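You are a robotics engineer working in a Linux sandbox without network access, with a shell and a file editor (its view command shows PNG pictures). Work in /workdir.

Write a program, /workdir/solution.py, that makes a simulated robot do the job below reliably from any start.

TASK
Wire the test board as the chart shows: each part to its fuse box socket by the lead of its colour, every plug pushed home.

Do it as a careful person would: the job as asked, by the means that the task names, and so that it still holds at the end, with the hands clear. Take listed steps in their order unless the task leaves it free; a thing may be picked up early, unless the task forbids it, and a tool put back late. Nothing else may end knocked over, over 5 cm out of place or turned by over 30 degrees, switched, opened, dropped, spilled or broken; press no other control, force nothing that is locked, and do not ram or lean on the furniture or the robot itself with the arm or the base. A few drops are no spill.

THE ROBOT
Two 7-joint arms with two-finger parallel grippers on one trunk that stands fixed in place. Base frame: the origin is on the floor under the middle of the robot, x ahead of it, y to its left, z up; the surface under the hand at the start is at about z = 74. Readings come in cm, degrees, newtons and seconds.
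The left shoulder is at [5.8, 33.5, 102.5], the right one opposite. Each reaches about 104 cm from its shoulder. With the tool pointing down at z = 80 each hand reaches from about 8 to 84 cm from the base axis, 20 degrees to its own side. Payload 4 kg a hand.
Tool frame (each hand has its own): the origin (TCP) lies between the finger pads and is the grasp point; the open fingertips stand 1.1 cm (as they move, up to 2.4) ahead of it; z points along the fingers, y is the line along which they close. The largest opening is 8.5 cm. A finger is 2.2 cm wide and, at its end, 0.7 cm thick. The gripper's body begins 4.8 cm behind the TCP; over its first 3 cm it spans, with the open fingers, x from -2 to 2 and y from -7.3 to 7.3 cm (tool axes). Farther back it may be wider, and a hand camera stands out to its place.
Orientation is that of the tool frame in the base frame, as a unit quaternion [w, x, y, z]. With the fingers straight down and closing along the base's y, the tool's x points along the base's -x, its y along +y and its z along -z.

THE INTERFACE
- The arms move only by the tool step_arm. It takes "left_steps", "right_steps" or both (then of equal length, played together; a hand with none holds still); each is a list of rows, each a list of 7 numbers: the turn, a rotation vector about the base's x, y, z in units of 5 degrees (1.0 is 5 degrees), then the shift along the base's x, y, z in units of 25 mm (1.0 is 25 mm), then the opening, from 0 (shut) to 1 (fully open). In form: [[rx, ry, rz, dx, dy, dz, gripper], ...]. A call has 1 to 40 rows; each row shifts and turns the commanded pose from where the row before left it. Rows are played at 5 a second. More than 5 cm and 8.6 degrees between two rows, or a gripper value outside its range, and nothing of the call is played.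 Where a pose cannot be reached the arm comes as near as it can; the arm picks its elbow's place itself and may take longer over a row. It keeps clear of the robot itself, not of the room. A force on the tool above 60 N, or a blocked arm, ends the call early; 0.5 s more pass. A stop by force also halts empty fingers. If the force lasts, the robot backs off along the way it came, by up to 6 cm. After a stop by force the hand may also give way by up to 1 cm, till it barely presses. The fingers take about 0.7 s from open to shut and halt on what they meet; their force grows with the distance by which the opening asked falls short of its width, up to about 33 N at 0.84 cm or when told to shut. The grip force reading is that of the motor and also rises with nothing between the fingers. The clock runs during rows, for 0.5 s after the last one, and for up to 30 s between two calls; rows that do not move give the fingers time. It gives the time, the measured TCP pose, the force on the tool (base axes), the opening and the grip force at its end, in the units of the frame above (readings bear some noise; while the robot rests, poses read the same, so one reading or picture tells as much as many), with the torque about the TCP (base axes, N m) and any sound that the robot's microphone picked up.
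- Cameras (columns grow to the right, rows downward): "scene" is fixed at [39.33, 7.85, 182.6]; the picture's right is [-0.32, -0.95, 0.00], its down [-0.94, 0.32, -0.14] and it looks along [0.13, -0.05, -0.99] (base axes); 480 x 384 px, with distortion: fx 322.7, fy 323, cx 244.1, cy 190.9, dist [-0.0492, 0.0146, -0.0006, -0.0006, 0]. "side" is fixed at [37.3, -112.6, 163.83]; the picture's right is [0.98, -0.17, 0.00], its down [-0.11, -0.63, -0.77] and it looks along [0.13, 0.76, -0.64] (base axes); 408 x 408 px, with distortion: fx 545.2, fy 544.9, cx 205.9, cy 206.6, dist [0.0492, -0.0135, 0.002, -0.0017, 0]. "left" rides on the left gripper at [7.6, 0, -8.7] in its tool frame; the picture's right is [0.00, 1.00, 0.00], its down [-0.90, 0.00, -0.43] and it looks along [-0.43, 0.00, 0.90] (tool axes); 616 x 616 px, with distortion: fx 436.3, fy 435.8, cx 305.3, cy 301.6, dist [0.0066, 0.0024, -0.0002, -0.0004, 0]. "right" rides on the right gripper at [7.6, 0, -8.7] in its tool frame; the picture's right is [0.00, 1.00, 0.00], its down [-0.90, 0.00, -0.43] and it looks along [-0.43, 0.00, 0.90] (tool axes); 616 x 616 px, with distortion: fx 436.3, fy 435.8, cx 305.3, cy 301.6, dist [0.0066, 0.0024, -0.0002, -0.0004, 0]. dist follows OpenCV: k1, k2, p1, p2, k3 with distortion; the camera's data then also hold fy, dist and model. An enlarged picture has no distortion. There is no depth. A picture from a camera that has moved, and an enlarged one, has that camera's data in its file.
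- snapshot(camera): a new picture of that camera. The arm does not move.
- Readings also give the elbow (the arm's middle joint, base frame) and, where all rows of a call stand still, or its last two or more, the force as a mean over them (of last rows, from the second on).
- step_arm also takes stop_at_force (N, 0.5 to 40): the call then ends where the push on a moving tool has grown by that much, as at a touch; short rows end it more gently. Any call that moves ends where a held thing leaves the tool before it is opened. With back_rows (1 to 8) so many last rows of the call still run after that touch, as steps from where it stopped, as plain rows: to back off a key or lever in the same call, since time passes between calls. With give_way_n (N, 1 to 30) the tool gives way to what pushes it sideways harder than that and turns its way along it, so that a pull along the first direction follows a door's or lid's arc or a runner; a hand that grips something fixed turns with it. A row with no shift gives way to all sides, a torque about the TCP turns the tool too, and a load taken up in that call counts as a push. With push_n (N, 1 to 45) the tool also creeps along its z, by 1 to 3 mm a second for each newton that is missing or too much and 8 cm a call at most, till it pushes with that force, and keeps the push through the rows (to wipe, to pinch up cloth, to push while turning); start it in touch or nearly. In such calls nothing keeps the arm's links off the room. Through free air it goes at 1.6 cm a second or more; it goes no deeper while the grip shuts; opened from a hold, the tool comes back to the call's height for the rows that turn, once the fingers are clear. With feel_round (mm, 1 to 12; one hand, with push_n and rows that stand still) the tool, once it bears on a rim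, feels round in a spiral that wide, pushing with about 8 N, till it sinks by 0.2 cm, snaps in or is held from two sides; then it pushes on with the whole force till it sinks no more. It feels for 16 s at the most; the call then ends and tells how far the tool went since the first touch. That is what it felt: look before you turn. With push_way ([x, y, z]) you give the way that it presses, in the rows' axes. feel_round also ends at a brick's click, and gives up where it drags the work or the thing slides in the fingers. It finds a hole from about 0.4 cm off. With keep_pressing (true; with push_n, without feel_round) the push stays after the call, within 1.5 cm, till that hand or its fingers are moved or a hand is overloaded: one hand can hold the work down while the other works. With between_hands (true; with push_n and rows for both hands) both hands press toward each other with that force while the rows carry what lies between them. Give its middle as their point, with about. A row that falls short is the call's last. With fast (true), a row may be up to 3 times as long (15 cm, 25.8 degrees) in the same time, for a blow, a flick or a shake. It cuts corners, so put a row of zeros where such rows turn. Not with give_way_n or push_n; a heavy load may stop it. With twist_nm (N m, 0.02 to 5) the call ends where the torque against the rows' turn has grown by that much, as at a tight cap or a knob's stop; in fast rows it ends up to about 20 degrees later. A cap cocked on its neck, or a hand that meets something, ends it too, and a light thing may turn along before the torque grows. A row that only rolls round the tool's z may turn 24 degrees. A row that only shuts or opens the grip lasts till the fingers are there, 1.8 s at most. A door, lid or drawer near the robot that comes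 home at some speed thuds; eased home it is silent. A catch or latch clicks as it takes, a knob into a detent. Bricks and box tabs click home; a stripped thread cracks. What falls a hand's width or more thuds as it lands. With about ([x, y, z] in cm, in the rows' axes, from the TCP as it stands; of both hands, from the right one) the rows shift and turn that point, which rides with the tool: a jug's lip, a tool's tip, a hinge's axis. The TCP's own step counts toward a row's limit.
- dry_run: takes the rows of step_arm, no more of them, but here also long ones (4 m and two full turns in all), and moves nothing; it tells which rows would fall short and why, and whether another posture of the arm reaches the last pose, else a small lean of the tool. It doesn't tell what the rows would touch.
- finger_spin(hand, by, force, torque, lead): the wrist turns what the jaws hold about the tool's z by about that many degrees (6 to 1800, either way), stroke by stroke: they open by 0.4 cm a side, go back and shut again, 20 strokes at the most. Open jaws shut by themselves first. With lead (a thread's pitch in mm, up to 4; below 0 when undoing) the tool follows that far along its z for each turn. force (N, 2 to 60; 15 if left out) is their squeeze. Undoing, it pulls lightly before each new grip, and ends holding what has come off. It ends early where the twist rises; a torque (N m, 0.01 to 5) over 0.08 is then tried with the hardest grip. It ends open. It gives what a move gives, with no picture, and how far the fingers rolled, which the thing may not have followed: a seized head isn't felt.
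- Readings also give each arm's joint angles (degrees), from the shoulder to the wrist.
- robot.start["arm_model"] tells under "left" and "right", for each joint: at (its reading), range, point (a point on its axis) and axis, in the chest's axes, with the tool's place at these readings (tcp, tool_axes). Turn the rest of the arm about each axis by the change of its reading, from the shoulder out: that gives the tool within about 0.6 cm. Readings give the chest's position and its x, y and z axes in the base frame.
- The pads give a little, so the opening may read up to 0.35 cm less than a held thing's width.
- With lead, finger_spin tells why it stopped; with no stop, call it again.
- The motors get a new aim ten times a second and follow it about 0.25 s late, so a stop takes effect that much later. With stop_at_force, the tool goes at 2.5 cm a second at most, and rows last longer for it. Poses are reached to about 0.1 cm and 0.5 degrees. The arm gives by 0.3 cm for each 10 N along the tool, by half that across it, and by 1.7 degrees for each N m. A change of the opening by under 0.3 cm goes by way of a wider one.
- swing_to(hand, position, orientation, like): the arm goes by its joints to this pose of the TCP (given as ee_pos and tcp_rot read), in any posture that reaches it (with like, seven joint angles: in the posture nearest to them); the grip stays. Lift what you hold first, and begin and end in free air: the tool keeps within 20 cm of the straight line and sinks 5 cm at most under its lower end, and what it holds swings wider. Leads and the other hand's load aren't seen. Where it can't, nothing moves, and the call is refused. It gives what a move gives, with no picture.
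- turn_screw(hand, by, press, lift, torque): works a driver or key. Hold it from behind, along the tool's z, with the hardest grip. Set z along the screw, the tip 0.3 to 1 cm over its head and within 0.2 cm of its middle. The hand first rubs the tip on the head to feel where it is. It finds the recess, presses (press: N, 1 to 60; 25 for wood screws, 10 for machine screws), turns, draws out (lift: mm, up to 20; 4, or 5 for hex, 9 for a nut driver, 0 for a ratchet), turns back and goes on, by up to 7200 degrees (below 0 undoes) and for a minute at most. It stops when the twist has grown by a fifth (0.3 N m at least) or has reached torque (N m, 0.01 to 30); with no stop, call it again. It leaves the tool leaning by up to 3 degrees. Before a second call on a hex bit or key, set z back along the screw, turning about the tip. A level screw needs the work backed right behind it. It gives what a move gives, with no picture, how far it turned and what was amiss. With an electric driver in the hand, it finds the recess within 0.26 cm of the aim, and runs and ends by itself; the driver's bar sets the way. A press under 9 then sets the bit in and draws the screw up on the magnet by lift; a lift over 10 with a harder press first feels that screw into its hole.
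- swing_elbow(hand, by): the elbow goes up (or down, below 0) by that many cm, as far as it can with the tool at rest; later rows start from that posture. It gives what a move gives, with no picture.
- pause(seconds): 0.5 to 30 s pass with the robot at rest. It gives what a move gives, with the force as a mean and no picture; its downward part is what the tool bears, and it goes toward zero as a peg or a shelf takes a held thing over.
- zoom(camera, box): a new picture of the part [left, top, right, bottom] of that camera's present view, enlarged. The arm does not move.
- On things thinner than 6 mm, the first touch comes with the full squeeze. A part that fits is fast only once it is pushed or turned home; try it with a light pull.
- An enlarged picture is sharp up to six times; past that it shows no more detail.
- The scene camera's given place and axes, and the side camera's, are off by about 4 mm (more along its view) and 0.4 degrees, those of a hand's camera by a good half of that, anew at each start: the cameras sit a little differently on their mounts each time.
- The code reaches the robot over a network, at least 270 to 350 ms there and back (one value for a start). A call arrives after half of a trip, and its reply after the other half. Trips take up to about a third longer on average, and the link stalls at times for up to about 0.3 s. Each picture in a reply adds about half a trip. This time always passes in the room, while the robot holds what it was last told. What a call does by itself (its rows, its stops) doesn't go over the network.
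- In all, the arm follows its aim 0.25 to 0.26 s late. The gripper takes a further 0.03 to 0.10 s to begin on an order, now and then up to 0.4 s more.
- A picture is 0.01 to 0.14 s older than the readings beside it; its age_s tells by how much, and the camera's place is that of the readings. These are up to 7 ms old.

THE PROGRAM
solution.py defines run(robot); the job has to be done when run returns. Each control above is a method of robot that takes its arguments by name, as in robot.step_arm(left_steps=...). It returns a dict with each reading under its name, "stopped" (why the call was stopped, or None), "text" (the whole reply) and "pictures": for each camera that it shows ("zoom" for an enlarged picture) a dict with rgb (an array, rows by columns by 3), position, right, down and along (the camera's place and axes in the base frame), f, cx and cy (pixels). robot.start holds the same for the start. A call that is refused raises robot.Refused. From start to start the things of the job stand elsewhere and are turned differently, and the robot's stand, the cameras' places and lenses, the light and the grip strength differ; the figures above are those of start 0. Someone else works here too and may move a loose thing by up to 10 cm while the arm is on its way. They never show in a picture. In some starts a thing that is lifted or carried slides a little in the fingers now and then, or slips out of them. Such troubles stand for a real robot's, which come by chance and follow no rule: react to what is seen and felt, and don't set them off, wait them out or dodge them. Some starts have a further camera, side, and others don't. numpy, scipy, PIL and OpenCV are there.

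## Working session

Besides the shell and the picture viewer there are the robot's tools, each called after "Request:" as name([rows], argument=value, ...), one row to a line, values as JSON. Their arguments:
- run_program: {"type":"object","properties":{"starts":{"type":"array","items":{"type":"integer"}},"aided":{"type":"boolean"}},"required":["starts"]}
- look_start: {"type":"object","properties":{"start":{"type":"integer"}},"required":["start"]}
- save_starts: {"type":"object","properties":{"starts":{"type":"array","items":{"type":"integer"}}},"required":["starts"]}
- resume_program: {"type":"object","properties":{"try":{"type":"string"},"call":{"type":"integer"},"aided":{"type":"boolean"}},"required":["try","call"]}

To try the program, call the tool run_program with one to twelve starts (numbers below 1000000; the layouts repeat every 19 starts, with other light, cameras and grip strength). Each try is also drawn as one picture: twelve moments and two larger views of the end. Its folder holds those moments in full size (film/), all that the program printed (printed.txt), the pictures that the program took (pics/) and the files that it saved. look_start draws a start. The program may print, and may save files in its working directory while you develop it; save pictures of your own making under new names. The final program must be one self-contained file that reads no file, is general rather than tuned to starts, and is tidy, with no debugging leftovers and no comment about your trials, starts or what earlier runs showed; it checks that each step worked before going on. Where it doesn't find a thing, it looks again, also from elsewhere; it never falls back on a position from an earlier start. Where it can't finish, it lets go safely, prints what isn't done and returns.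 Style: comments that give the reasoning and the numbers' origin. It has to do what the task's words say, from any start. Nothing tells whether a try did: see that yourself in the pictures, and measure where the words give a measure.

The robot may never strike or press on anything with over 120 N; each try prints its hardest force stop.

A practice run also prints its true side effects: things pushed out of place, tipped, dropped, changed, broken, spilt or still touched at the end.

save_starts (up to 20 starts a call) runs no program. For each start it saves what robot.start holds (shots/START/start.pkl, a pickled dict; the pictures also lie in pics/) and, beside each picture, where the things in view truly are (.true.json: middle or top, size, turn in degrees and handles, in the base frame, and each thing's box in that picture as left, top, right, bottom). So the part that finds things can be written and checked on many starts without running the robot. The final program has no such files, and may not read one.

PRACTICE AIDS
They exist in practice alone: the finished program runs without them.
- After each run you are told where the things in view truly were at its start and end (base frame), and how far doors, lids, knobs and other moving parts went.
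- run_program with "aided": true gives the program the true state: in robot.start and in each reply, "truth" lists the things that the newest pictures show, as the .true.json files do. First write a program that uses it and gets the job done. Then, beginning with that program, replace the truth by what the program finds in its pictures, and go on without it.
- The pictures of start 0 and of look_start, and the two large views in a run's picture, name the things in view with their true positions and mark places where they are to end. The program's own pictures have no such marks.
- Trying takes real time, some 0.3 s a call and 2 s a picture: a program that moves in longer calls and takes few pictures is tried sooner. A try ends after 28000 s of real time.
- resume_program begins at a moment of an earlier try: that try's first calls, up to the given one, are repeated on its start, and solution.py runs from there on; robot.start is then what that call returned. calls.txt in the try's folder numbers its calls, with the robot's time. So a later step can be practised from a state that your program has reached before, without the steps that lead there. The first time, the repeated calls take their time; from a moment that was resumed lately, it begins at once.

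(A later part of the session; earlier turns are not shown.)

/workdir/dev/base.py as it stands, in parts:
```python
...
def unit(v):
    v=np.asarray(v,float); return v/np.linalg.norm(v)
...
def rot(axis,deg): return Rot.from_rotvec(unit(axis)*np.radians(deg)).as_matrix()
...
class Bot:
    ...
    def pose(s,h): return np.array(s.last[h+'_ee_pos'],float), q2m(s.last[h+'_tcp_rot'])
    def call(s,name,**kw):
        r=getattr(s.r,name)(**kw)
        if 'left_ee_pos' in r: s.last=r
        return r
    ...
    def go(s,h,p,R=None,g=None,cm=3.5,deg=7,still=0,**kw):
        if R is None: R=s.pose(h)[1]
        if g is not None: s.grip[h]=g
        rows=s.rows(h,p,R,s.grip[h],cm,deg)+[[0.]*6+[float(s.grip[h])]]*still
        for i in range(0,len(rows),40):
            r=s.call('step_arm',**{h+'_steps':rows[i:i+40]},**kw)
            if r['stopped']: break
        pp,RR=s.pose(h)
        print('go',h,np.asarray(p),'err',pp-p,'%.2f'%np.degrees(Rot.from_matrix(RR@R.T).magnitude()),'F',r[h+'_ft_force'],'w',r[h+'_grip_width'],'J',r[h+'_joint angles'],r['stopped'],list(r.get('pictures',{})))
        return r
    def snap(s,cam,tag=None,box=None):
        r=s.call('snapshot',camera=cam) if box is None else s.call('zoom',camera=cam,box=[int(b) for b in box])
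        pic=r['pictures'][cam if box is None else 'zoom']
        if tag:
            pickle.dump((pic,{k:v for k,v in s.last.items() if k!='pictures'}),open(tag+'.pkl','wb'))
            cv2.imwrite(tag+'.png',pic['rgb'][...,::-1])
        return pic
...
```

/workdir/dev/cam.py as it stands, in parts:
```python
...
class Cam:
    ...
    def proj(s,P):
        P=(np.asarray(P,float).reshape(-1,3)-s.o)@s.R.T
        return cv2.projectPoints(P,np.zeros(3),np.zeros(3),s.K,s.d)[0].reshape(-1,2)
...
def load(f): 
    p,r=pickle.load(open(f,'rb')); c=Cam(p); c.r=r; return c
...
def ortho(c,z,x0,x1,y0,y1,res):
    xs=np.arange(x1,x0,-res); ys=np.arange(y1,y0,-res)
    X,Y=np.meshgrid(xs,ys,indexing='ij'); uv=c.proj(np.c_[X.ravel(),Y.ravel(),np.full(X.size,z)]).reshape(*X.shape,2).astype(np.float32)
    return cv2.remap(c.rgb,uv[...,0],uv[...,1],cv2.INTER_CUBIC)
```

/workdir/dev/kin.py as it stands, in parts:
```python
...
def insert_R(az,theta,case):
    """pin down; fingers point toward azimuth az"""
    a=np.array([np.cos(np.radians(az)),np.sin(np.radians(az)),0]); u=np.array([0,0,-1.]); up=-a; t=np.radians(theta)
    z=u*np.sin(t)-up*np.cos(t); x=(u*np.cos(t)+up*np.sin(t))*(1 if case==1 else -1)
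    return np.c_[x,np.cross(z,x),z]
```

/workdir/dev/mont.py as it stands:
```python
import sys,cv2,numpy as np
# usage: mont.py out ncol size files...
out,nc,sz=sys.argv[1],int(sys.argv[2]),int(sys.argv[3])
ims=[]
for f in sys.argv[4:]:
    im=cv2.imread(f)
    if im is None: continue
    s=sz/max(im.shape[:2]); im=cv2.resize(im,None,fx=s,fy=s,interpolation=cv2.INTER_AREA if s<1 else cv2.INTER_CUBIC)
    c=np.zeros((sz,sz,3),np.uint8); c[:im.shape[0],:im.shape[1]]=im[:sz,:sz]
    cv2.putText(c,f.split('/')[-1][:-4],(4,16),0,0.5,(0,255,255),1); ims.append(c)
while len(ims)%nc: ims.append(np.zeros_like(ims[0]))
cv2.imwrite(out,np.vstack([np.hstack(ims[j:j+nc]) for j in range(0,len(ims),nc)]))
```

Request:
resume_program(try="003_start0", call=26)

```text
start 0: the program ran to its end; ended at 70 s after 27 calls; force stops 0; side effects: none; picture: runs/004_start0/film.png
truly, at the start (base frame, cm): blue lead middle [47.8, 16.3, 74.3]; blue bullet plug middle [48.5, 33.4, 74.6], turned 177.0 degrees; blue bullet plug middle [47.2, -0.9, 74.6], turned -2.0 degrees; green lead middle [46.7, -25.8, 74.4]; green bullet plug middle [51.0, -9.2, 74.6], turned -15.0 degrees; green bullet plug middle [41.9, -42.3, 74.6], turned 164.0 degrees; orange lead middle [42.0, 9.5, 74.3]; orange bullet plug middle [42.9, 26.7, 74.6], turned 176.0 degrees; orange bullet plug middle [41.2, -7.7, 74.6], turned -2.0 degrees; yellow lead middle [52.5, 16.0, 74.3]; yellow bullet plug middle [52.9, 33.2, 74.6], turned 178.0 degrees; yellow bullet plug middle [52.1, -1.2, 74.6], turned -1.0 degrees; red lead middle [46.7, -32.5, 74.3]; red bullet plug middle [47.3, -15.3, 74.6], turned -2.0 degrees; red bullet plug middle [45.9, -49.6, 74.6], turned 177.0 degrees
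truly, at the end (base frame, cm): blue lead middle [47.8, 16.3, 74.3]; blue bullet plug middle [48.5, 33.4, 74.6], turned 177.0 degrees; blue bullet plug middle [47.2, -0.9, 74.6], turned -2.0 degrees; green lead middle [46.7, -25.8, 74.4]; green bullet plug middle [51.0, -9.2, 74.6], turned -15.0 degrees; green bullet plug middle [41.9, -42.3, 74.6], turned 164.0 degrees; orange lead middle [42.0, 9.5, 74.3]; orange bullet plug middle [42.9, 26.7, 74.6], turned 176.0 degrees; orange bullet plug middle [41.2, -7.7, 74.6], turned -2.0 degrees; yellow lead middle [62.2, 6.1, 78.3]; yellow bullet plug middle [55.4, 20.1, 74.7], turned -148.0 degrees; yellow bullet plug middle [61.8, -5.0, 79.0], turned -150.0 degrees; red lead middle [46.7, -32.5, 74.3]; red bullet plug middle [47.3, -15.3, 74.6], turned -2.0 degrees; red bullet plug middle [45.9, -49.6, 74.6], turned 177.0 degrees; wiring chart middle [99.6, -1.8, 87.3], turned -96.0 degrees
z -0.5 [3.74, -2.15, 2.32] [-0.09, -0.18, -0.07] []
go left [60.09 -5.64 80.94] err [0.07 0.02 0.13] 0.31 F [4.7, -2.7, 2.9] w 1.27 J [32.0, 60.8, -36.7, 74.7, 77.0, 66.2, 65.3] None []
   z -0.6000000000000001 [4.06, -1.87, 4.02] [-0.03, -0.18, -0.05] []
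go left [60.09 -5.64 80.84] err [0.01 0.05 0.09] 0.28 F [4.1, -2.3, 5.8] w 1.27 J [32.0, 60.8, -36.5, 75.3, 77.5, 65.7, 64.9] None []
   z -0.7 [3.82, -2.02, 5.42] [-0.04, -0.23, -0.05] []
go left [60.09 -5.64 80.74] err [ 0.01 -0.03  0.15] 0.59 F [3.6, -2.0, 6.3] w 1.27 J [32.1, 61.7, -37.6, 73.9, 77.7, 67.6, 65.5] None []
   z -0.8 [3.2, -1.27, 6.55] [0.04, -0.21, -0.05] []
go left [60.09 -5.64 80.64] err [ 0.04 -0.    0.16] 0.30 F [1.3, 0.0, 9.9] w 1.27 J [31.9, 61.5, -37.5, 74.7, 78.2, 66.9, 65.0] None []
   z -0.9000000000000001 [1.48, 0.44, 9.37] [0.04, -0.22, 0.0] []
go left [60.09 -5.64 80.54] err [ 0.03  0.01 -0.04] 0.13 F [3.6, 0.1, 7.9] w 1.27 J [31.7, 61.7, -37.5, 74.7, 78.2, 66.6, 64.9] None []
   z -1.0000000000000002 [3.59, -0.39, 8.54] [0.04, -0.29, -0.07] [('heard', 'snap')]
go left [60.09 -5.64 80.44] err [ 0.04  0.01 -0.02] 0.13 F [3.8, -0.5, 8.4] w 1.27 J [31.7, 61.7, -37.5, 74.7, 78.2, 66.5, 64.9] None []
   z -1.1 [3.65, -0.58, 8.59] [0.02, -0.26, -0.02] []
t: 59.5
left_ee_pos: [60.13, -5.63, 80.42]
left_tcp_rot: [0.295, -0.166, 0.939, 0.052]
left_ft_force: [3.8, -0.5, 8.4]
left_mean force: [3.65, -0.58, 8.59]
left_torque: [0.02, -0.26, -0.02]
left_grip_width: 1.27
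left_finger_force: 32.6
left_joint angles: [31.7, 61.7, -37.5, 74.7, 78.2, 66.5, 64.9]
left_elbow: [37.47, 14.23, 122.91]
right_ee_pos: [51.34, -23.5, 88.29]
right_tcp_rot: [-0.458, 0.54, 0.462, 0.534]
right_ft_force: [-0.7, -0.1, -0.5]
right_mean force: [-0.07, -0.18, 0.17]
right_torque: [0.01, 0.02, 0.01]
right_grip_width: 8.52
right_finger_force: 0.1
right_joint angles: [-62.6, 89.1, -59.9, 99.0, -22.6, 51.0, 129.2]
right_elbow: [24.61, -70.69, 103.67]
left joints allow a turn about the tool's z of: [110.0, -320.0]
chest position: [-0.02, -0.0, 102.49]
chest axes: [[1.0, 0.0, 0.0001], [0.0, 1.0, 0.0], [-0.0001, 0.0, 1.0]]
go left [60.13 -5.63 80.42] err [0. 0. 0.] 0.18 F [-0.3, -0.8, 0.7] w 2.57 J [31.7, 61.7, -37.4, 74.8, 78.2, 66.4, 64.8] None []
go left [56.91 -6.8  85.34] err [-0.52  0.1  -0.71] 0.66 F [-0.3, -0.8, -0.3] w 2.57 J [33.5, 56.7, -39.3, 77.2, 74.3, 69.9, 64.5] None []
go left [56.91  3.2  95.34] err [ 0.18 -0.1   0.13] 0.48 F [0.1, -0.1, 0.6] w 2.57 J [20.3, 41.5, -44.6, 87.1, 68.2, 70.1, 73.6] None []
```

```bash
cd /workdir; R=runs/004_start0; head -22 $R/printed.txt | cut -c1-130; python3 dev/mont.py v/m.png 4 460 $R/a.png $R/b3.png $R/b7.png $R/c.png $R/d.png $R/e.png $R/f.png $R/g.png
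```

```text
['stopped', 'text', 't', 'left_ee_pos', 'left_tcp_rot', 'left_ft_force', 'left_mean force', 'left_torque', 'left_grip_width', 'lef
go left [60.09 -5.64 81.94] err [-0.05 -0.04  0.06] 0.32 F [-1.0, 0.1, 0.0] w 1.27 J [31.8, 60.2, -37.5, 74.4, 76.6, 67.1, 66.5] N
go left [60.09 -5.64 81.74] err [-0.06 -0.01  0.  ] 0.53 F [-0.1, -0.7, -0.5] w 1.27 J [32.0, 60.3, -37.1, 74.7, 76.9, 66.9, 65.3]
   z 0.2 [0.06, 0.13, -0.38] [0.01, -0.02, -0.01] []
go left [60.09 -5.64 81.64] err [-0.03  0.01  0.  ] 0.27 F [0.6, -0.3, -0.6] w 1.27 J [31.8, 60.4, -37.3, 74.5, 76.7, 66.8, 66.3] 
   z 0.1 [0.24, 0.0, -0.19] [0.0, 0.01, -0.02] []
go left [60.09 -5.64 81.54] err [-0.02 -0.01  0.01] 0.51 F [0.1, -0.1, -0.3] w 1.27 J [32.2, 60.5, -36.8, 74.8, 77.3, 66.9, 65.5] 
   z 0.0 [0.18, -0.14, -0.09] [0.01, 0.01, 0.02] []
go left [60.09 -5.64 81.44] err [ 0.09 -0.03  0.01] 0.27 F [-0.5, 0.3, 0.3] w 1.27 J [31.8, 60.7, -37.2, 74.3, 76.8, 66.7, 66.3] N
   z -0.10000000000000003 [-0.07, 0.12, -0.23] [-0.01, 0.0, 0.0] []
go left [60.09 -5.64 81.34] err [-0.01 -0.    0.02] 0.27 F [0.2, -0.4, 0.8] w 1.27 J [31.8, 60.7, -37.1, 74.5, 76.8, 66.6, 66.0] N
   z -0.2 [0.03, 0.33, -0.3] [-0.02, -0.02, -0.02] []
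go left [60.09 -5.64 81.24] err [-0.07 -0.08  0.07] 0.43 F [0.4, -0.5, 0.6] w 1.27 J [32.1, 60.6, -36.9, 75.1, 77.3, 66.3, 65.1] N
   z -0.3 [0.05, -0.14, -0.06] [-0.02, 0.02, 0.0] []
go left [60.09 -5.64 81.14] err [ 0.09 -0.    0.03] 0.45 F [2.2, -1.1, 2.1] w 1.27 J [32.3, 61.0, -36.7, 74.1, 76.9, 66.9, 65.7] N
   z -0.4000000000000001 [1.01, -0.75, 1.39] [-0.02, -0.07, -0.04] []
go left [60.09 -5.64 81.04] err [0.03 0.01 0.06] 0.50 F [3.2, -2.5, 1.8] w 1.27 J [32.2, 60.7, -36.4, 75.2, 77.7, 66.1, 64.8] None
   z -0.5 [3.74, -2.15, 2.32] [-0.09, -0.18, -0.07] []
go left [60.09 -5.64 80.94] err [0.07 0.02 0.13] 0.31 F [4.7, -2.7, 2.9] w 1.27 J [32.0, 60.8, -36.7, 74.7, 77.0, 66.2, 65.3] None
   z -0.6000000000000001 [4.06, -1.87, 4.02] [-0.03, -0.18, -0.05] []
go left [60.09 -5.64 80.84] err [0.01 0.05 0.09] 0.28 F [4.1, -2.3, 5.8] w 1.27 J [32.0, 60.8, -36.5, 75.3, 77.5, 65.7, 64.9] None
   z -0.7 [3.82, -2.02, 5.42] [-0.04, -0.23, -0.05] []
```

View /workdir/v/m.png

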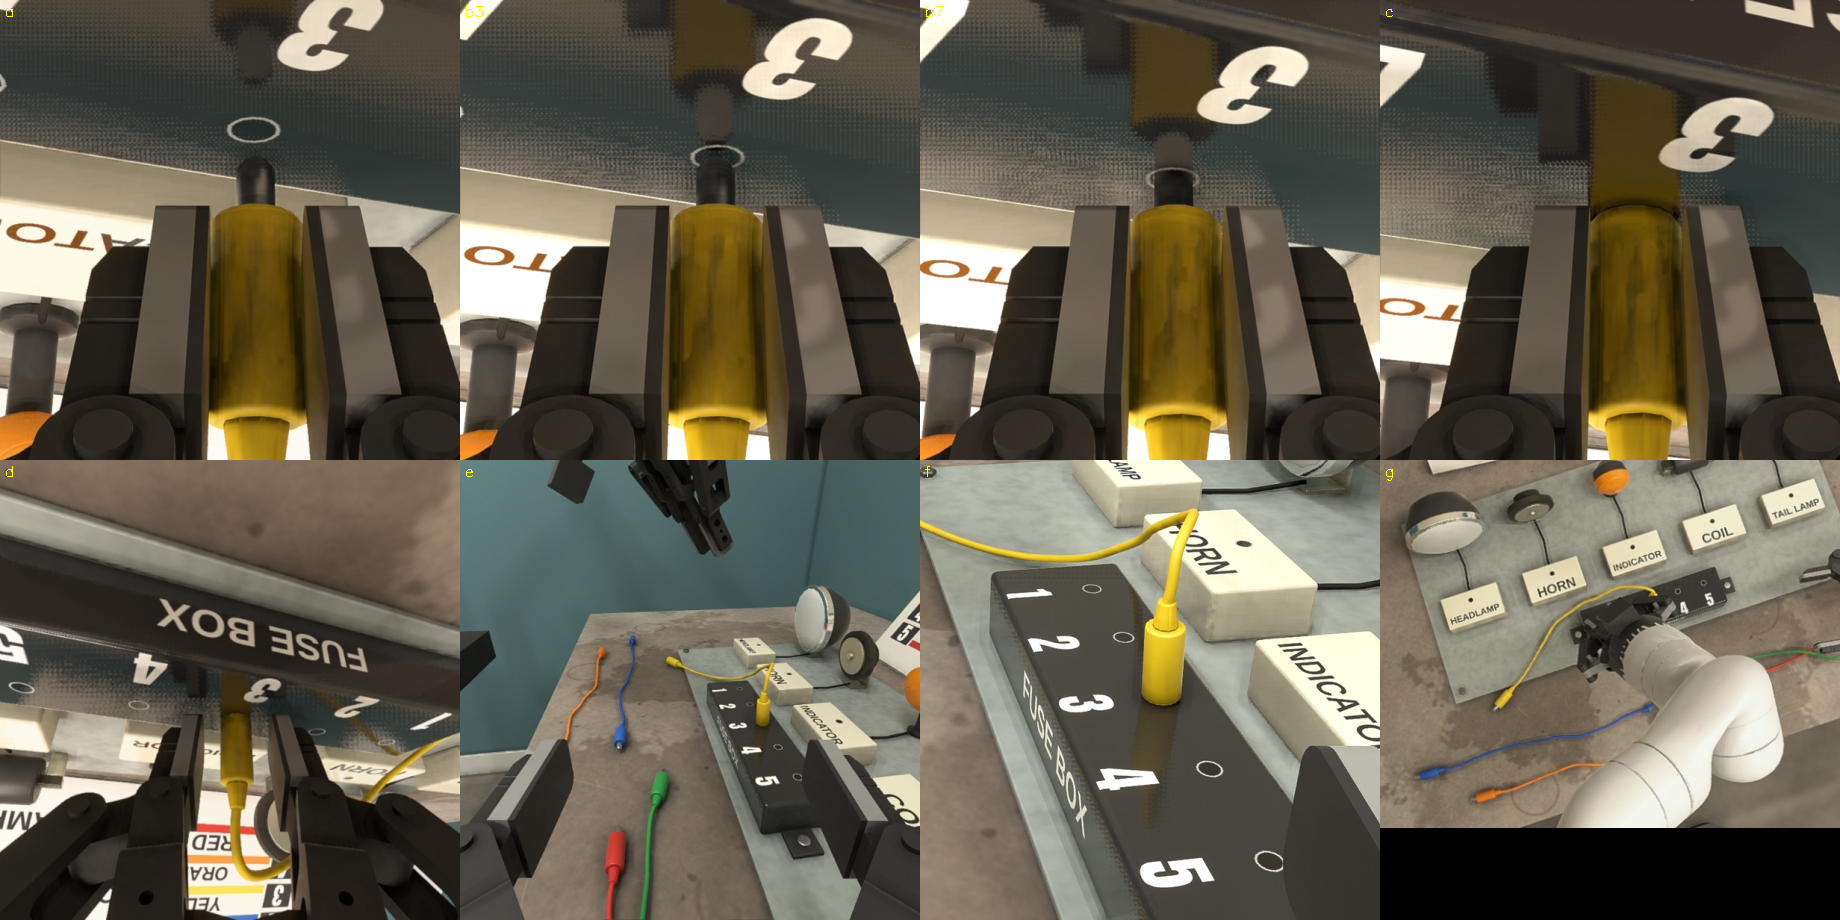

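```bash
cd /workdir
python3 - <<'EOF'
import sys; sys.path.insert(0,'dev')
from cam import *
res=0.4
def grid(c,z,xs,ys):
    X,Y=np.meshgrid(xs,ys,indexing='ij'); P=np.c_[X.ravel(),Y.ravel(),np.full(X.size,z)]
    uv=c.proj(P).reshape(*X.shape,2).astype(np.float32); ok=((P-c.o)@c.R[2]>1).reshape(X.shape)
    ok&=(uv[...,0]>=0)&(uv[...,1]>=0)&(uv[...,0]<c.rgb.shape[1]-1)&(uv[...,1]<c.rgb.shape[0]-1)
    return cv2.remap(c.rgb,uv[...,0],uv[...,1],cv2.INTER_LINEAR),ok
def templ(yaw):
    xs=np.arange(-14,20.01,res); ys=np.arange(-36,36.01,res); X,Y=np.meshgrid(xs,ys,indexing='ij')
    c,s=np.cos(yaw),np.sin(yaw); A=c*X+s*Y; B=-s*X+c*Y
    T=np.zeros_like(X); M=(A>-4.9)&(A<12.5)&(abs(B)<32)
    T[(A>-3.7)&(A<1.7)&(abs(B)<10.4)]=-1.5
    for k in range(-2,3): T[(A>5.3)&(A<9.9)&(abs(B-12.5*k)<4.1)]=0.7
    return T.astype(np.float32),M.astype(np.float32)
ims=[]
for i in range(19):
    s=pickle.load(open(f'shots/{i}/start.pkl','rb')); xs=np.arange(20,110,res); ys=np.arange(-70,70,res); out=[]
    for cn in ['scene','left','right']:
        c=Cam(s['pictures'][cn]); im,ok=grid(c,77.3,xs,ys); L=np.log(im.mean(2)+10).astype(np.float32); L-=np.median(L[ok]); L[~ok]=0
        best=[]
        for yaw in np.radians(np.arange(-12,13,2)):
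            T,M=templ(yaw); r=np.nan_to_num(cv2.matchTemplate(L,T,cv2.TM_CCOEFF_NORMED,mask=M),posinf=0); k=np.unravel_index(r.argmax(),r.shape)
            best.append((round(float(r.max()),2),round(float(xs[k[0]]+14),1),round(float(ys[k[1]]+36),1),round(float(np.degrees(yaw)))))
        out.append(max(best))
    print(i,out)
    if i in(0,2,5,11,13,17):
        c=Cam(s['pictures']['scene']); im=ortho(c,74,-10,130,-100,110,0.35)
        for y in range(-80,101,20): cv2.line(im,(int((110-y)/.35),0),(int((110-y)/.35),400),(255,255,0),1); cv2.putText(im,str(y),(int((110-y)/.35),390),0,0.4,(255,255,0))
        for x in range(0,121,20): cv2.line(im,(0,int((130-x)/.35)),(600,int((130-x)/.35)),(255,255,0),1); cv2.putText(im,str(x),(0,int((130-x)/.35)),0,0.4,(255,255,0))
        ims.append(im[:400,:600,::-1])
cv2.imwrite('v/m.png',np.vstack([np.hstack(ims[:3]),np.hstack(ims[3:])]))
EOF
```

```text
0 [(0.79, 62.0, -4.8, 0), (0.42, 82.0, 0.4, 2), (0.52, 61.6, -4.8, 0)]
1 [(0.63, 56.8, 0.4, -2), (0.5, 56.4, 1.6, 0), (0.6, 56.8, 0.0, 0)]
2 [(0.62, 51.2, -9.6, 0), (0.56, 52.4, -8.8, -2), (0.45, 52.0, -13.2, 2)]
3 [(0.78, 57.2, 5.2, 0), (0.43, 80.0, 4.4, 12), (0.5, 56.4, 4.8, 0)]
4 [(0.56, 62.4, 0.0, -2), (0.51, 35.2, 27.2, 0), (0.5, 60.8, -1.6, 0)]
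5 [(0.56, 53.6, -1.6, 12), (0.46, 51.6, 1.6, 0), (0.78, 52.4, 0.0, 0)]
6 [(0.7, 52.4, 0.0, 0), (0.37, 52.0, 1.6, 0), (0.75, 52.0, -0.4, 0)]
7 [(0.57, 56.4, 0.0, 0), (0.46, 56.8, 1.2, 0), (0.62, 56.8, 0.0, 0)]
8 [(0.57, 51.6, -5.2, 0), (0.55, 52.0, -4.0, 0), (0.73, 52.0, -4.8, 0)]
9 [(0.54, 71.6, -19.6, 6), (0.5, 51.6, 1.6, 0), (0.77, 52.0, -0.4, 0)]
10 [(0.55, 77.2, -28.8, 0), (0.42, 56.8, -8.4, 0), (0.68, 56.8, -10.8, 0)]
11 [(0.68, 46.4, 10.8, 4), (0.32, 85.6, 23.6, 10), (0.72, 47.2, 10.0, 0)]
12 [(0.57, 34.4, -34.0, 0), (0.54, 34.8, 26.8, 0), (0.48, 61.2, -6.4, 0)]
13 [(0.64, 51.6, 9.6, 0), (0.39, 86.4, 20.4, 8), (0.49, 89.6, 32.8, 12)]
14 [(0.63, 57.2, 0.4, 0), (0.58, 56.8, 1.2, 0), (0.74, 56.8, -0.8, 0)]
15 [(0.54, 71.6, -18.8, 2), (0.38, 82.4, 13.6, 2), (0.71, 52.4, 0.0, 0)]
16 [(0.47, 51.2, -9.6, 0), (0.58, 51.6, -10.0, 0), (0.79, 52.0, -10.4, 0)]
17 [(0.81, 66.8, -5.6, 0), (0.56, 39.2, 32.4, 0), (0.51, 39.6, 0.0, 0)]
18 [(0.81, 62.8, -9.2, 0), (0.4, 85.6, -6.8, 12), (0.5, 61.6, -10.0, 0)]
```

View /workdir/v/m.png

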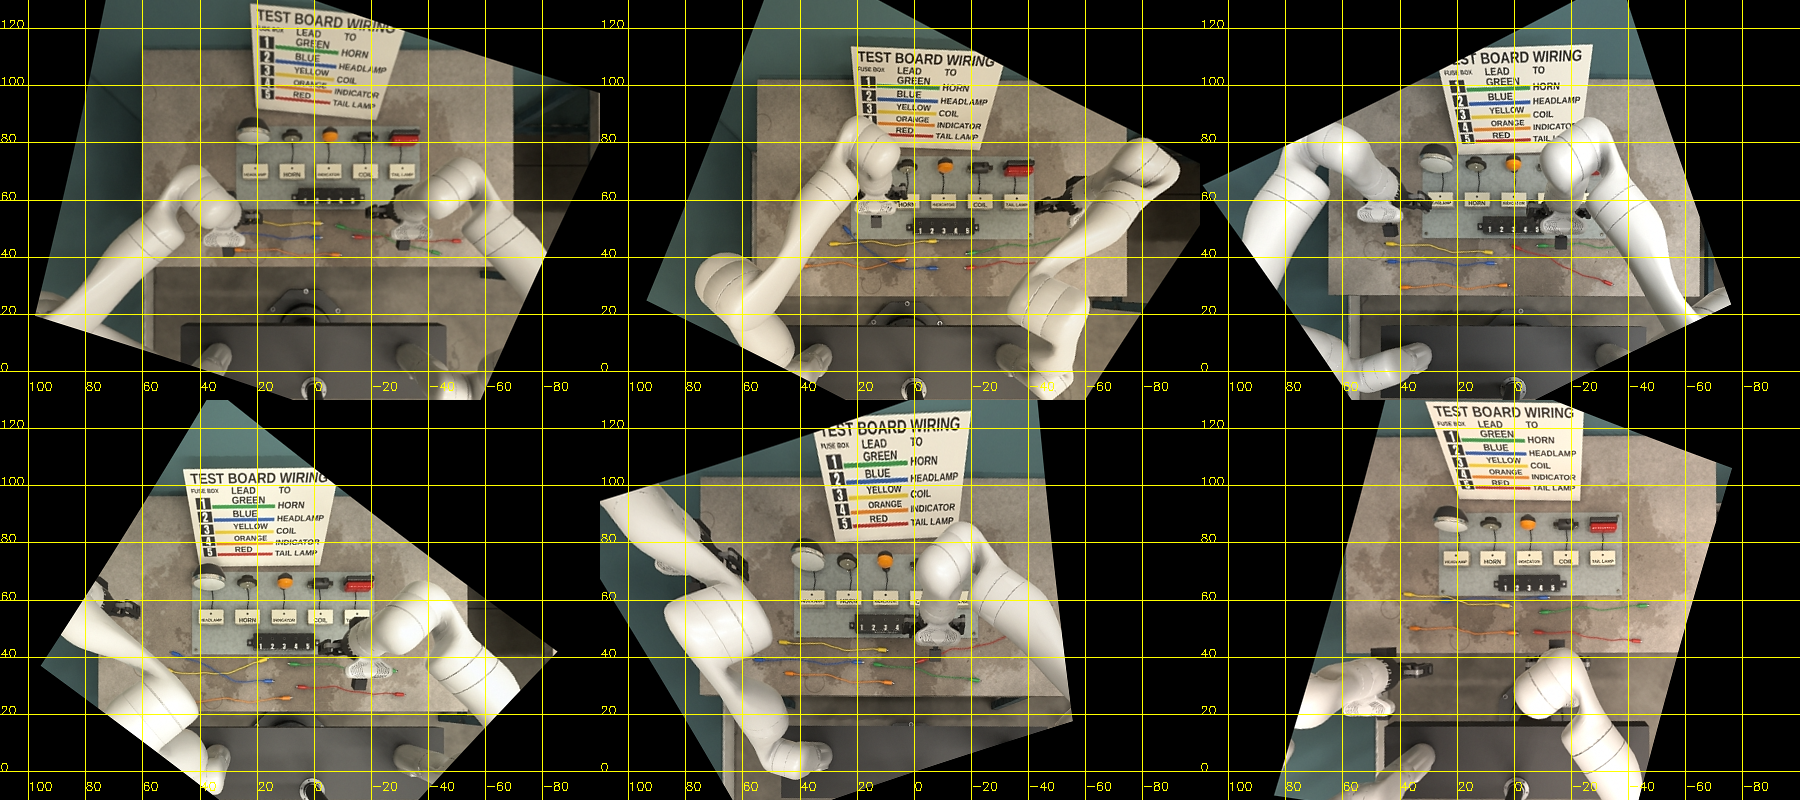

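```bash
cd /workdir; cat > dev/e4.py <<'EOF'
def run(robot):
    b=Bot(robot); b.grip['left']=0
    import io,contextlib
    def go(*a,**k):
        with contextlib.redirect_stdout(io.StringIO()): return b.go('left',*a,**k)
    R0=insert_R(20,55,1); tip_t=np.array([0.76,0,4.03]); hole=np.array([61.8,-5.0,77.6]); a=unit([np.cos(.349),np.sin(.349),0]); s=np.cross([0,0,1],a)
    def tip(): p,R=b.pose('left'); return p+R@tip_t-hole
    for k in range(3):
        go(hole+[0,0,0.5]-R0@tip_t,R0,still=1); print('rep',tip())
    for k in range(2):
        b.call('step_arm',left_steps=[[0]*7]); print('zero',tip())
    for n,(da,ds,tilt) in enumerate([(0,0,0),(0.2,0,0),(-0.2,0,0),(0,0.25,0),(0.32,0,0),(-0.32,0,0),(0,0,6),(0,0,-6),(0,0,12),(0,0,-12),(0.45,0,0)]):
        R=rot(s,tilt)@R0; p0=hole+a*da+s*ds-R@tip_t
        go(p0+[0,0,0.5],R,still=1); t0=tip()
        r=go(p0+[0,0,-1.4],R,cm=0.15,stop_at_force=16)
        print(n,(da,ds,tilt),'from',t0,'to',tip(),'F',r['left_ft_force'],r['stopped'],r.get('heard'),'t',r['t'])
        b.snap('left','z%02d'%n,[230,280,384,470])
        p,R=b.pose('left')
        r=go(p+[0,0,0.6],R,cm=0.1,stop_at_force=5+(n%2)*25)
        print('    pull',tip(),'F',r['left_ft_force'],r['stopped'],r.get('heard'))
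        if n==0:
            for k in range(6):
                r=go(b.pose('left')[0]+[0,0,0.15],R,still=2); print('    pull+',tip(),r['left_mean force'],r.get('heard'))
        r=go(p+[0,0,1.8],R,cm=0.2); print('    out',tip(),r['left_ft_force'],r.get('heard'))
EOF
cat dev/base.py dev/kin.py dev/e4.py > solution.py; python3 - <<'EOF'
import sys; sys.path.insert(0,'dev')
from cam import *
a,z=load('runs/002_start0/p0.pkl'),load('runs/002_start0/p1.pkl')
for off in (0,0.5):
    for c in (a,z): c.K[:2,2]-=off
    A,Z=[ortho(c,74.6,45,50,-19,-12.5,0.02).astype(np.float32) for c in (a,z)]
    f=lambda I: np.clip((I[...,0]-I[...,1])/100,0,1)
    print(off,[np.array([(f(I)*np.mgrid[:I.shape[0],:I.shape[1]][k]).sum()/f(I).sum() for k in(0,1)])*0.02*1000 for I in (A,Z)])
EOF
```

```text
0 [array([2832.51, 3419.57]), array([2819.94, 3391.16])]
0.5 [array([2820.36, 3409.49]), array([2816.23, 3388.  ])]
```

Request:
resume_program(try="003_start0", call=26)

```text
start 0: the program ran to its end; ended at 161 s after 66 calls; force stops 0; side effects: wb yellow lead b is still touched; picture: runs/005_start0/film.png
truly, at the start (base frame, cm): blue lead middle [47.8, 16.3, 74.3]; blue bullet plug middle [48.5, 33.4, 74.6], turned 177.0 degrees; blue bullet plug middle [47.2, -0.9, 74.6], turned -2.0 degrees; green lead middle [46.7, -25.8, 74.4]; green bullet plug middle [51.0, -9.2, 74.6], turned -15.0 degrees; green bullet plug middle [41.9, -42.3, 74.6], turned 164.0 degrees; orange lead middle [42.0, 9.5, 74.3]; orange bullet plug middle [42.9, 26.7, 74.6], turned 176.0 degrees; orange bullet plug middle [41.2, -7.7, 74.6], turned -2.0 degrees; yellow lead middle [52.5, 16.0, 74.3]; yellow bullet plug middle [52.9, 33.2, 74.6], turned 178.0 degrees; yellow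 bullet plug middle [52.1, -1.2, 74.6], turned -1.0 degrees; red lead middle [46.7, -32.5, 74.3]; red bullet plug middle [47.3, -15.3, 74.6], turned -2.0 degrees; red bullet plug middle [45.9, -49.6, 74.6], turned 177.0 degrees
truly, at the end (base frame, cm): blue lead middle [47.8, 16.3, 74.3]; blue bullet plug middle [48.5, 33.4, 74.6], turned 177.0 degrees; blue bullet plug middle [47.2, -0.9, 74.6], turned -2.0 degrees; green lead middle [46.7, -25.8, 74.4]; green bullet plug middle [51.0, -9.2, 74.6], turned -15.0 degrees; green bullet plug middle [41.9, -42.3, 74.6], turned 164.0 degrees; orange lead middle [42.0, 9.5, 74.3]; orange bullet plug middle [42.9, 26.7, 74.6], turned 176.0 degrees; orange bullet plug middle [41.2, -7.7, 74.6], turned -2.0 degrees; yellow lead middle [63.5, 6.8, 78.1]; yellow bullet plug middle [55.5, 20.5, 74.6], turned -143.0 degrees; yellow bullet plug middle [62.3, -4.8, 81.2], turned -149.0 degrees; red lead middle [46.7, -32.5, 74.3]; red bullet plug middle [47.3, -15.3, 74.6], turned -2.0 degrees; red bullet plug middle [45.9, -49.6, 74.6], turned 177.0 degrees; wiring chart middle [99.6, -1.8, 87.3], turned -96.0 degrees
 -0.09 -0.06] [0.09, 0.21, 0.29] None
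    pull+ [ 0.05 -0.14  0.06] [0.2, -0.02, -0.54] None
    out [0.08 0.12 0.96] [-0.3, 0.3, -0.4] None
1 (0.2, 0, 0) from [0.29 0.03 0.54] to [ 0.16  0.01 -0.9 ] F [0.1, -0.6, 8.5] None snap t 64.6
    pull [ 0.14  0.02 -0.92] F [2.3, -2.0, 0.0] None None
    out [0.04 0.06 0.92] [-0.5, 0.5, 0.3] pop
2 (-0.2, 0, 0) from [-0.28 -0.09  0.51] to [-0.   -0.09 -0.9 ] F [-1.8, 1.9, 7.5] None snap t 74.6
    pull [-0.01 -0.07 -0.9 ] F [1.0, 2.0, -1.2] None None
    out [-0.07 -0.12  0.98] [-0.6, 0.6, 0.2] pop
3 (0, 0.25, 0) from [-0.04  0.16  0.47] to [ 0.01  0.01 -0.48] F [-1.4, -4.1, 8.8] None None t 84.5
    pull [ 0.02  0.01 -0.49] F [0.8, -3.8, 1.2] None None
    out [0.01 0.33 1.04] [-0.2, -0.2, -1.1] None
4 (0.32, 0, 0) from [0.28 0.14 0.55] to [ 0.2   0.03 -0.15] F [-1.1, -0.6, -0.2] stopped in row 14 (left hand): the force on the tool changed by as much as was asked; the commanded pose now lies on the row's line, as far along as the tool got None t 95.0
    pull [0.33 0.18 0.54] F [-0.2, -0.5, -0.4] None None
    out [ 0.17 -0.02  1.58] [0.4, -1.0, -0.1] None
5 (-0.32, 0, 0) from [-0.31 -0.06  0.42] to [-0.05 -0.08 -0.15] F [-1.6, 2.2, 14.8] None None t 104.2
    pull [-0.01 -0.07 -0.15] F [2.6, -0.1, 8.0] None None
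    out [-0.3  -0.1   0.99] [-0.2, -0.6, 0.0] None
6 (0, 0, 6) from [ 0.   -0.05  0.54] to [ 0.35  0.04 -0.35] F [1.6, 1.9, 12.4] None None t 114.3
    pull [ 0.26 -0.   -0.35] F [2.7, 0.7, 4.7] None None
    out [0.11 0.09 0.97] [0.4, -0.1, 0.3] None
7 (0, 0, -6) from [-0.09 -0.09  0.49] to [ 0.51  0.13 -0.39] F [0.1, 2.5, 11.8] None None t 124.4
    pull [ 0.45  0.13 -0.38] F [2.6, -0.3, 6.0] None None
    out [0.21 0.05 0.98] [0.1, -0.1, 0.3] None
8 (0, 0, 12) from [-0.    0.04  0.62] to [ 0.18  0.1  -0.82] F [-0.6, 2.5, 8.0] None None t 134.8
    pull [ 0.05  0.03 -0.82] F [0.3, 0.1, 0.8] None None
    out [0.12 0.08 0.98] [0.0, 0.0, -0.9] None
9 (0, 0, -12) from [0.08 0.16 0.56] to [-0.03  0.1  -0.37] F [-0.8, 1.0, 0.7] stopped in row 14 (left hand): the force on the tool changed by as much as was asked; the commanded pose now lies on the row's line, as far along as the tool got None t 146.1
    pull [-0.1  -0.03  0.15] F [-0.1, -0.1, -0.2] None None
    out [-0.03  0.1   1.48] [0.1, 0.4, -0.6] None
10 (0.45, 0, 0) from [0.41 0.18 0.47] to [ 0.45  0.05 -0.68] F [-3.1, 2.0, 8.4] None None t 155.7
    pull [ 0.41  0.12 -0.68] F [0.4, -1.8, 1.8] None None
    out [0.47 0.15 1.17] [0.5, -0.1, -0.1] None
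```

```bash
cd /workdir; R=$(ls -d runs/005*); cut -c1-220 $R/printed.txt;  python3 dev/mont.py v/m.png 6 300 $R/z*.png
```

```text
rep [-0.04 -0.03  0.56]
rep [-0.05 -0.01  0.57]
rep [-0.05 -0.02  0.47]
zero [-0.05 -0.02  0.46]
zero [-0.05 -0.02  0.47]
0 (0, 0, 0) from [-0.02  0.03  0.55] to [ 0.08 -0.01 -0.89] F [-2.2, 2.3, 7.9] None snap t 46.9
    pull [ 0.07 -0.02 -0.91] F [1.8, -0.7, -2.0] None None
    pull+ [ 0.07 -0.02 -0.9 ] [0.13, -0.78, -4.9] None
    pull+ [ 0.08 -0.03 -0.75] [-0.21, -1.11, -8.06] None
    pull+ [ 0.05 -0.03 -0.58] [-1.88, -0.93, -8.15] None
    pull+ [ 0.23  0.03 -0.06] [2.64, 0.35, 0.0] pop
    pull+ [-0.07 -0.09 -0.06] [0.09, 0.21, 0.29] None
    pull+ [ 0.05 -0.14  0.06] [0.2, -0.02, -0.54] None
    out [0.08 0.12 0.96] [-0.3, 0.3, -0.4] None
1 (0.2, 0, 0) from [0.29 0.03 0.54] to [ 0.16  0.01 -0.9 ] F [0.1, -0.6, 8.5] None snap t 64.6
    pull [ 0.14  0.02 -0.92] F [2.3, -2.0, 0.0] None None
    out [0.04 0.06 0.92] [-0.5, 0.5, 0.3] pop
2 (-0.2, 0, 0) from [-0.28 -0.09  0.51] to [-0.   -0.09 -0.9 ] F [-1.8, 1.9, 7.5] None snap t 74.6
    pull [-0.01 -0.07 -0.9 ] F [1.0, 2.0, -1.2] None None
    out [-0.07 -0.12  0.98] [-0.6, 0.6, 0.2] pop
3 (0, 0.25, 0) from [-0.04  0.16  0.47] to [ 0.01  0.01 -0.48] F [-1.4, -4.1, 8.8] None None t 84.5
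    pull [ 0.02  0.01 -0.49] F [0.8, -3.8, 1.2] None None
    out [0.01 0.33 1.04] [-0.2, -0.2, -1.1] None
4 (0.32, 0, 0) from [0.28 0.14 0.55] to [ 0.2   0.03 -0.15] F [-1.1, -0.6, -0.2] stopped in row 14 (left hand): the force on the tool changed by as much as was asked; the commanded pose now lies on the row's line, as far
    pull [0.33 0.18 0.54] F [-0.2, -0.5, -0.4] None None
    out [ 0.17 -0.02  1.58] [0.4, -1.0, -0.1] None
5 (-0.32, 0, 0) from [-0.31 -0.06  0.42] to [-0.05 -0.08 -0.15] F [-1.6, 2.2, 14.8] None None t 104.2
    pull [-0.01 -0.07 -0.15] F [2.6, -0.1, 8.0] None None
    out [-0.3  -0.1   0.99] [-0.2, -0.6, 0.0] None
6 (0, 0, 6) from [ 0.   -0.05  0.54] to [ 0.35  0.04 -0.35] F [1.6, 1.9, 12.4] None None t 114.3
    pull [ 0.26 -0.   -0.35] F [2.7, 0.7, 4.7] None None
    out [0.11 0.09 0.97] [0.4, -0.1, 0.3] None
7 (0, 0, -6) from [-0.09 -0.09  0.49] to [ 0.51  0.13 -0.39] F [0.1, 2.5, 11.8] None None t 124.4
    pull [ 0.45  0.13 -0.38] F [2.6, -0.3, 6.0] None None
    out [0.21 0.05 0.98] [0.1, -0.1, 0.3] None
8 (0, 0, 12) from [-0.    0.04  0.62] to [ 0.18  0.1  -0.82] F [-0.6, 2.5, 8.0] None None t 134.8
    pull [ 0.05  0.03 -0.82] F [0.3, 0.1, 0.8] None None
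    out [0.12 0.08 0.98] [0.0, 0.0, -0.9] None
9 (0, 0, -12) from [0.08 0.16 0.56] to [-0.03  0.1  -0.37] F [-0.8, 1.0, 0.7] stopped in row 14 (left hand): the force on the tool changed by as much as was asked; the commanded pose now lies on the row's line, as far al
    pull [-0.1  -0.03  0.15] F [-0.1, -0.1, -0.2] None None
    out [-0.03  0.1   1.48] [0.1, 0.4, -0.6] None
10 (0.45, 0, 0) from [0.41 0.18 0.47] to [ 0.45  0.05 -0.68] F [-3.1, 2.0, 8.4] None None t 155.7
    pull [ 0.41  0.12 -0.68] F [0.4, -1.8, 1.8] None None
    out [0.47 0.15 1.17] [0.5, -0.1, -0.1] None
```

View /workdir/v/m.png

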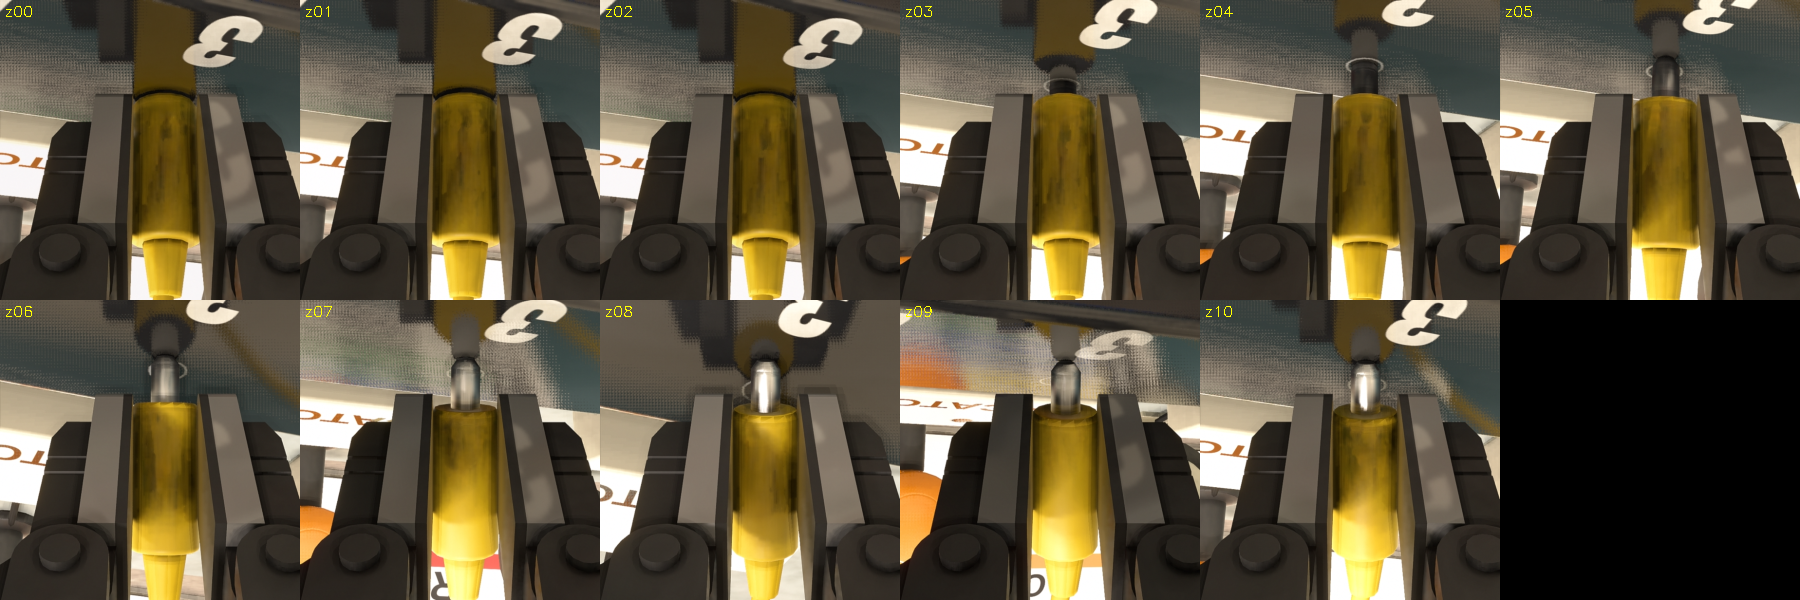

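```bash
cd /workdir
python3 - <<'EOF'
import sys,json; sys.path.insert(0,'dev')
from cam import *
S={}
for i in range(19):
    s=pickle.load(open(f'shots/{i}/start.pkl','rb'))
    for cn in ['left','right']:
        c=Cam(s['pictures'][cn]); hsv=cv2.cvtColor(c.rgb.astype(np.float32)/255,cv2.COLOR_RGB2HSV)
        for o in json.load(open(f'shots/{i}/pics/000_{cn}.true.json'))['things']:
            if 'plug' in o['name']:
                u,v=c.proj(o['centre'])[0].astype(int)
                if 5<u<610 and 5<v<340:
                    h=np.median(hsv[v-3:v+4,u-3:u+4].reshape(-1,3),0); h[0]=(h[0]+60)%360-60
                    S.setdefault(o['name'].split()[0],[]).append(h)
        P=c.proj(np.array([[x,y,74] for x in range(35,45) for y in range(-50,50)])); P=P[(P>3).all(1)&(P[:,0]<612)&(P[:,1]<330)].astype(int)
        if len(P)>50: t=hsv[P[:,1],P[:,0]]; S.setdefault('table',[]).append(np.median(t,0)); S.setdefault('table85',[]).append(np.percentile(t,80,axis=0))
for k,v in S.items(): print(k,len(v),np.percentile(v,[0,10,50,90,100],axis=0).T)
EOF
```

```text
blue 40 [[216.76 217.88 219.47 221.25 222.06]
 [  0.32   0.52   0.62   0.68   0.73]
 [  0.29   0.5    0.63   0.74   0.89]]
orange 32 [[24.15 25.98 27.81 29.63 31.52]
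 [ 0.62  0.69  0.79  0.87  0.88]
 [ 0.33  0.8   0.88  0.98  1.  ]]
yellow 48 [[43.32 44.71 46.94 49.99 50.6 ]
 [ 0.56  0.68  0.77  0.84  0.87]
 [ 0.42  0.74  0.85  0.96  1.  ]]
table 38 [[24.83 27.17 30.   36.53 37.83]
 [ 0.16  0.18  0.23  0.29  0.35]
 [ 0.36  0.44  0.54  0.61  0.68]]
table85 38 [[26.25 28.49 32.15 39.1  56.67]
 [ 0.18  0.2   0.25  0.31  0.36]
 [ 0.47  0.53  0.62  0.72  0.84]]
green 34 [[114.55 119.5  126.82 131.66 133.12]
 [  0.41   0.47   0.53   0.59   0.62]
 [  0.31   0.5    0.59   0.71   0.82]]
red 33 [[2.2  3.31 4.88 5.76 6.34]
 [0.58 0.63 0.7  0.76 0.79]
 [0.46 0.66 0.75 0.91 1.  ]]
```

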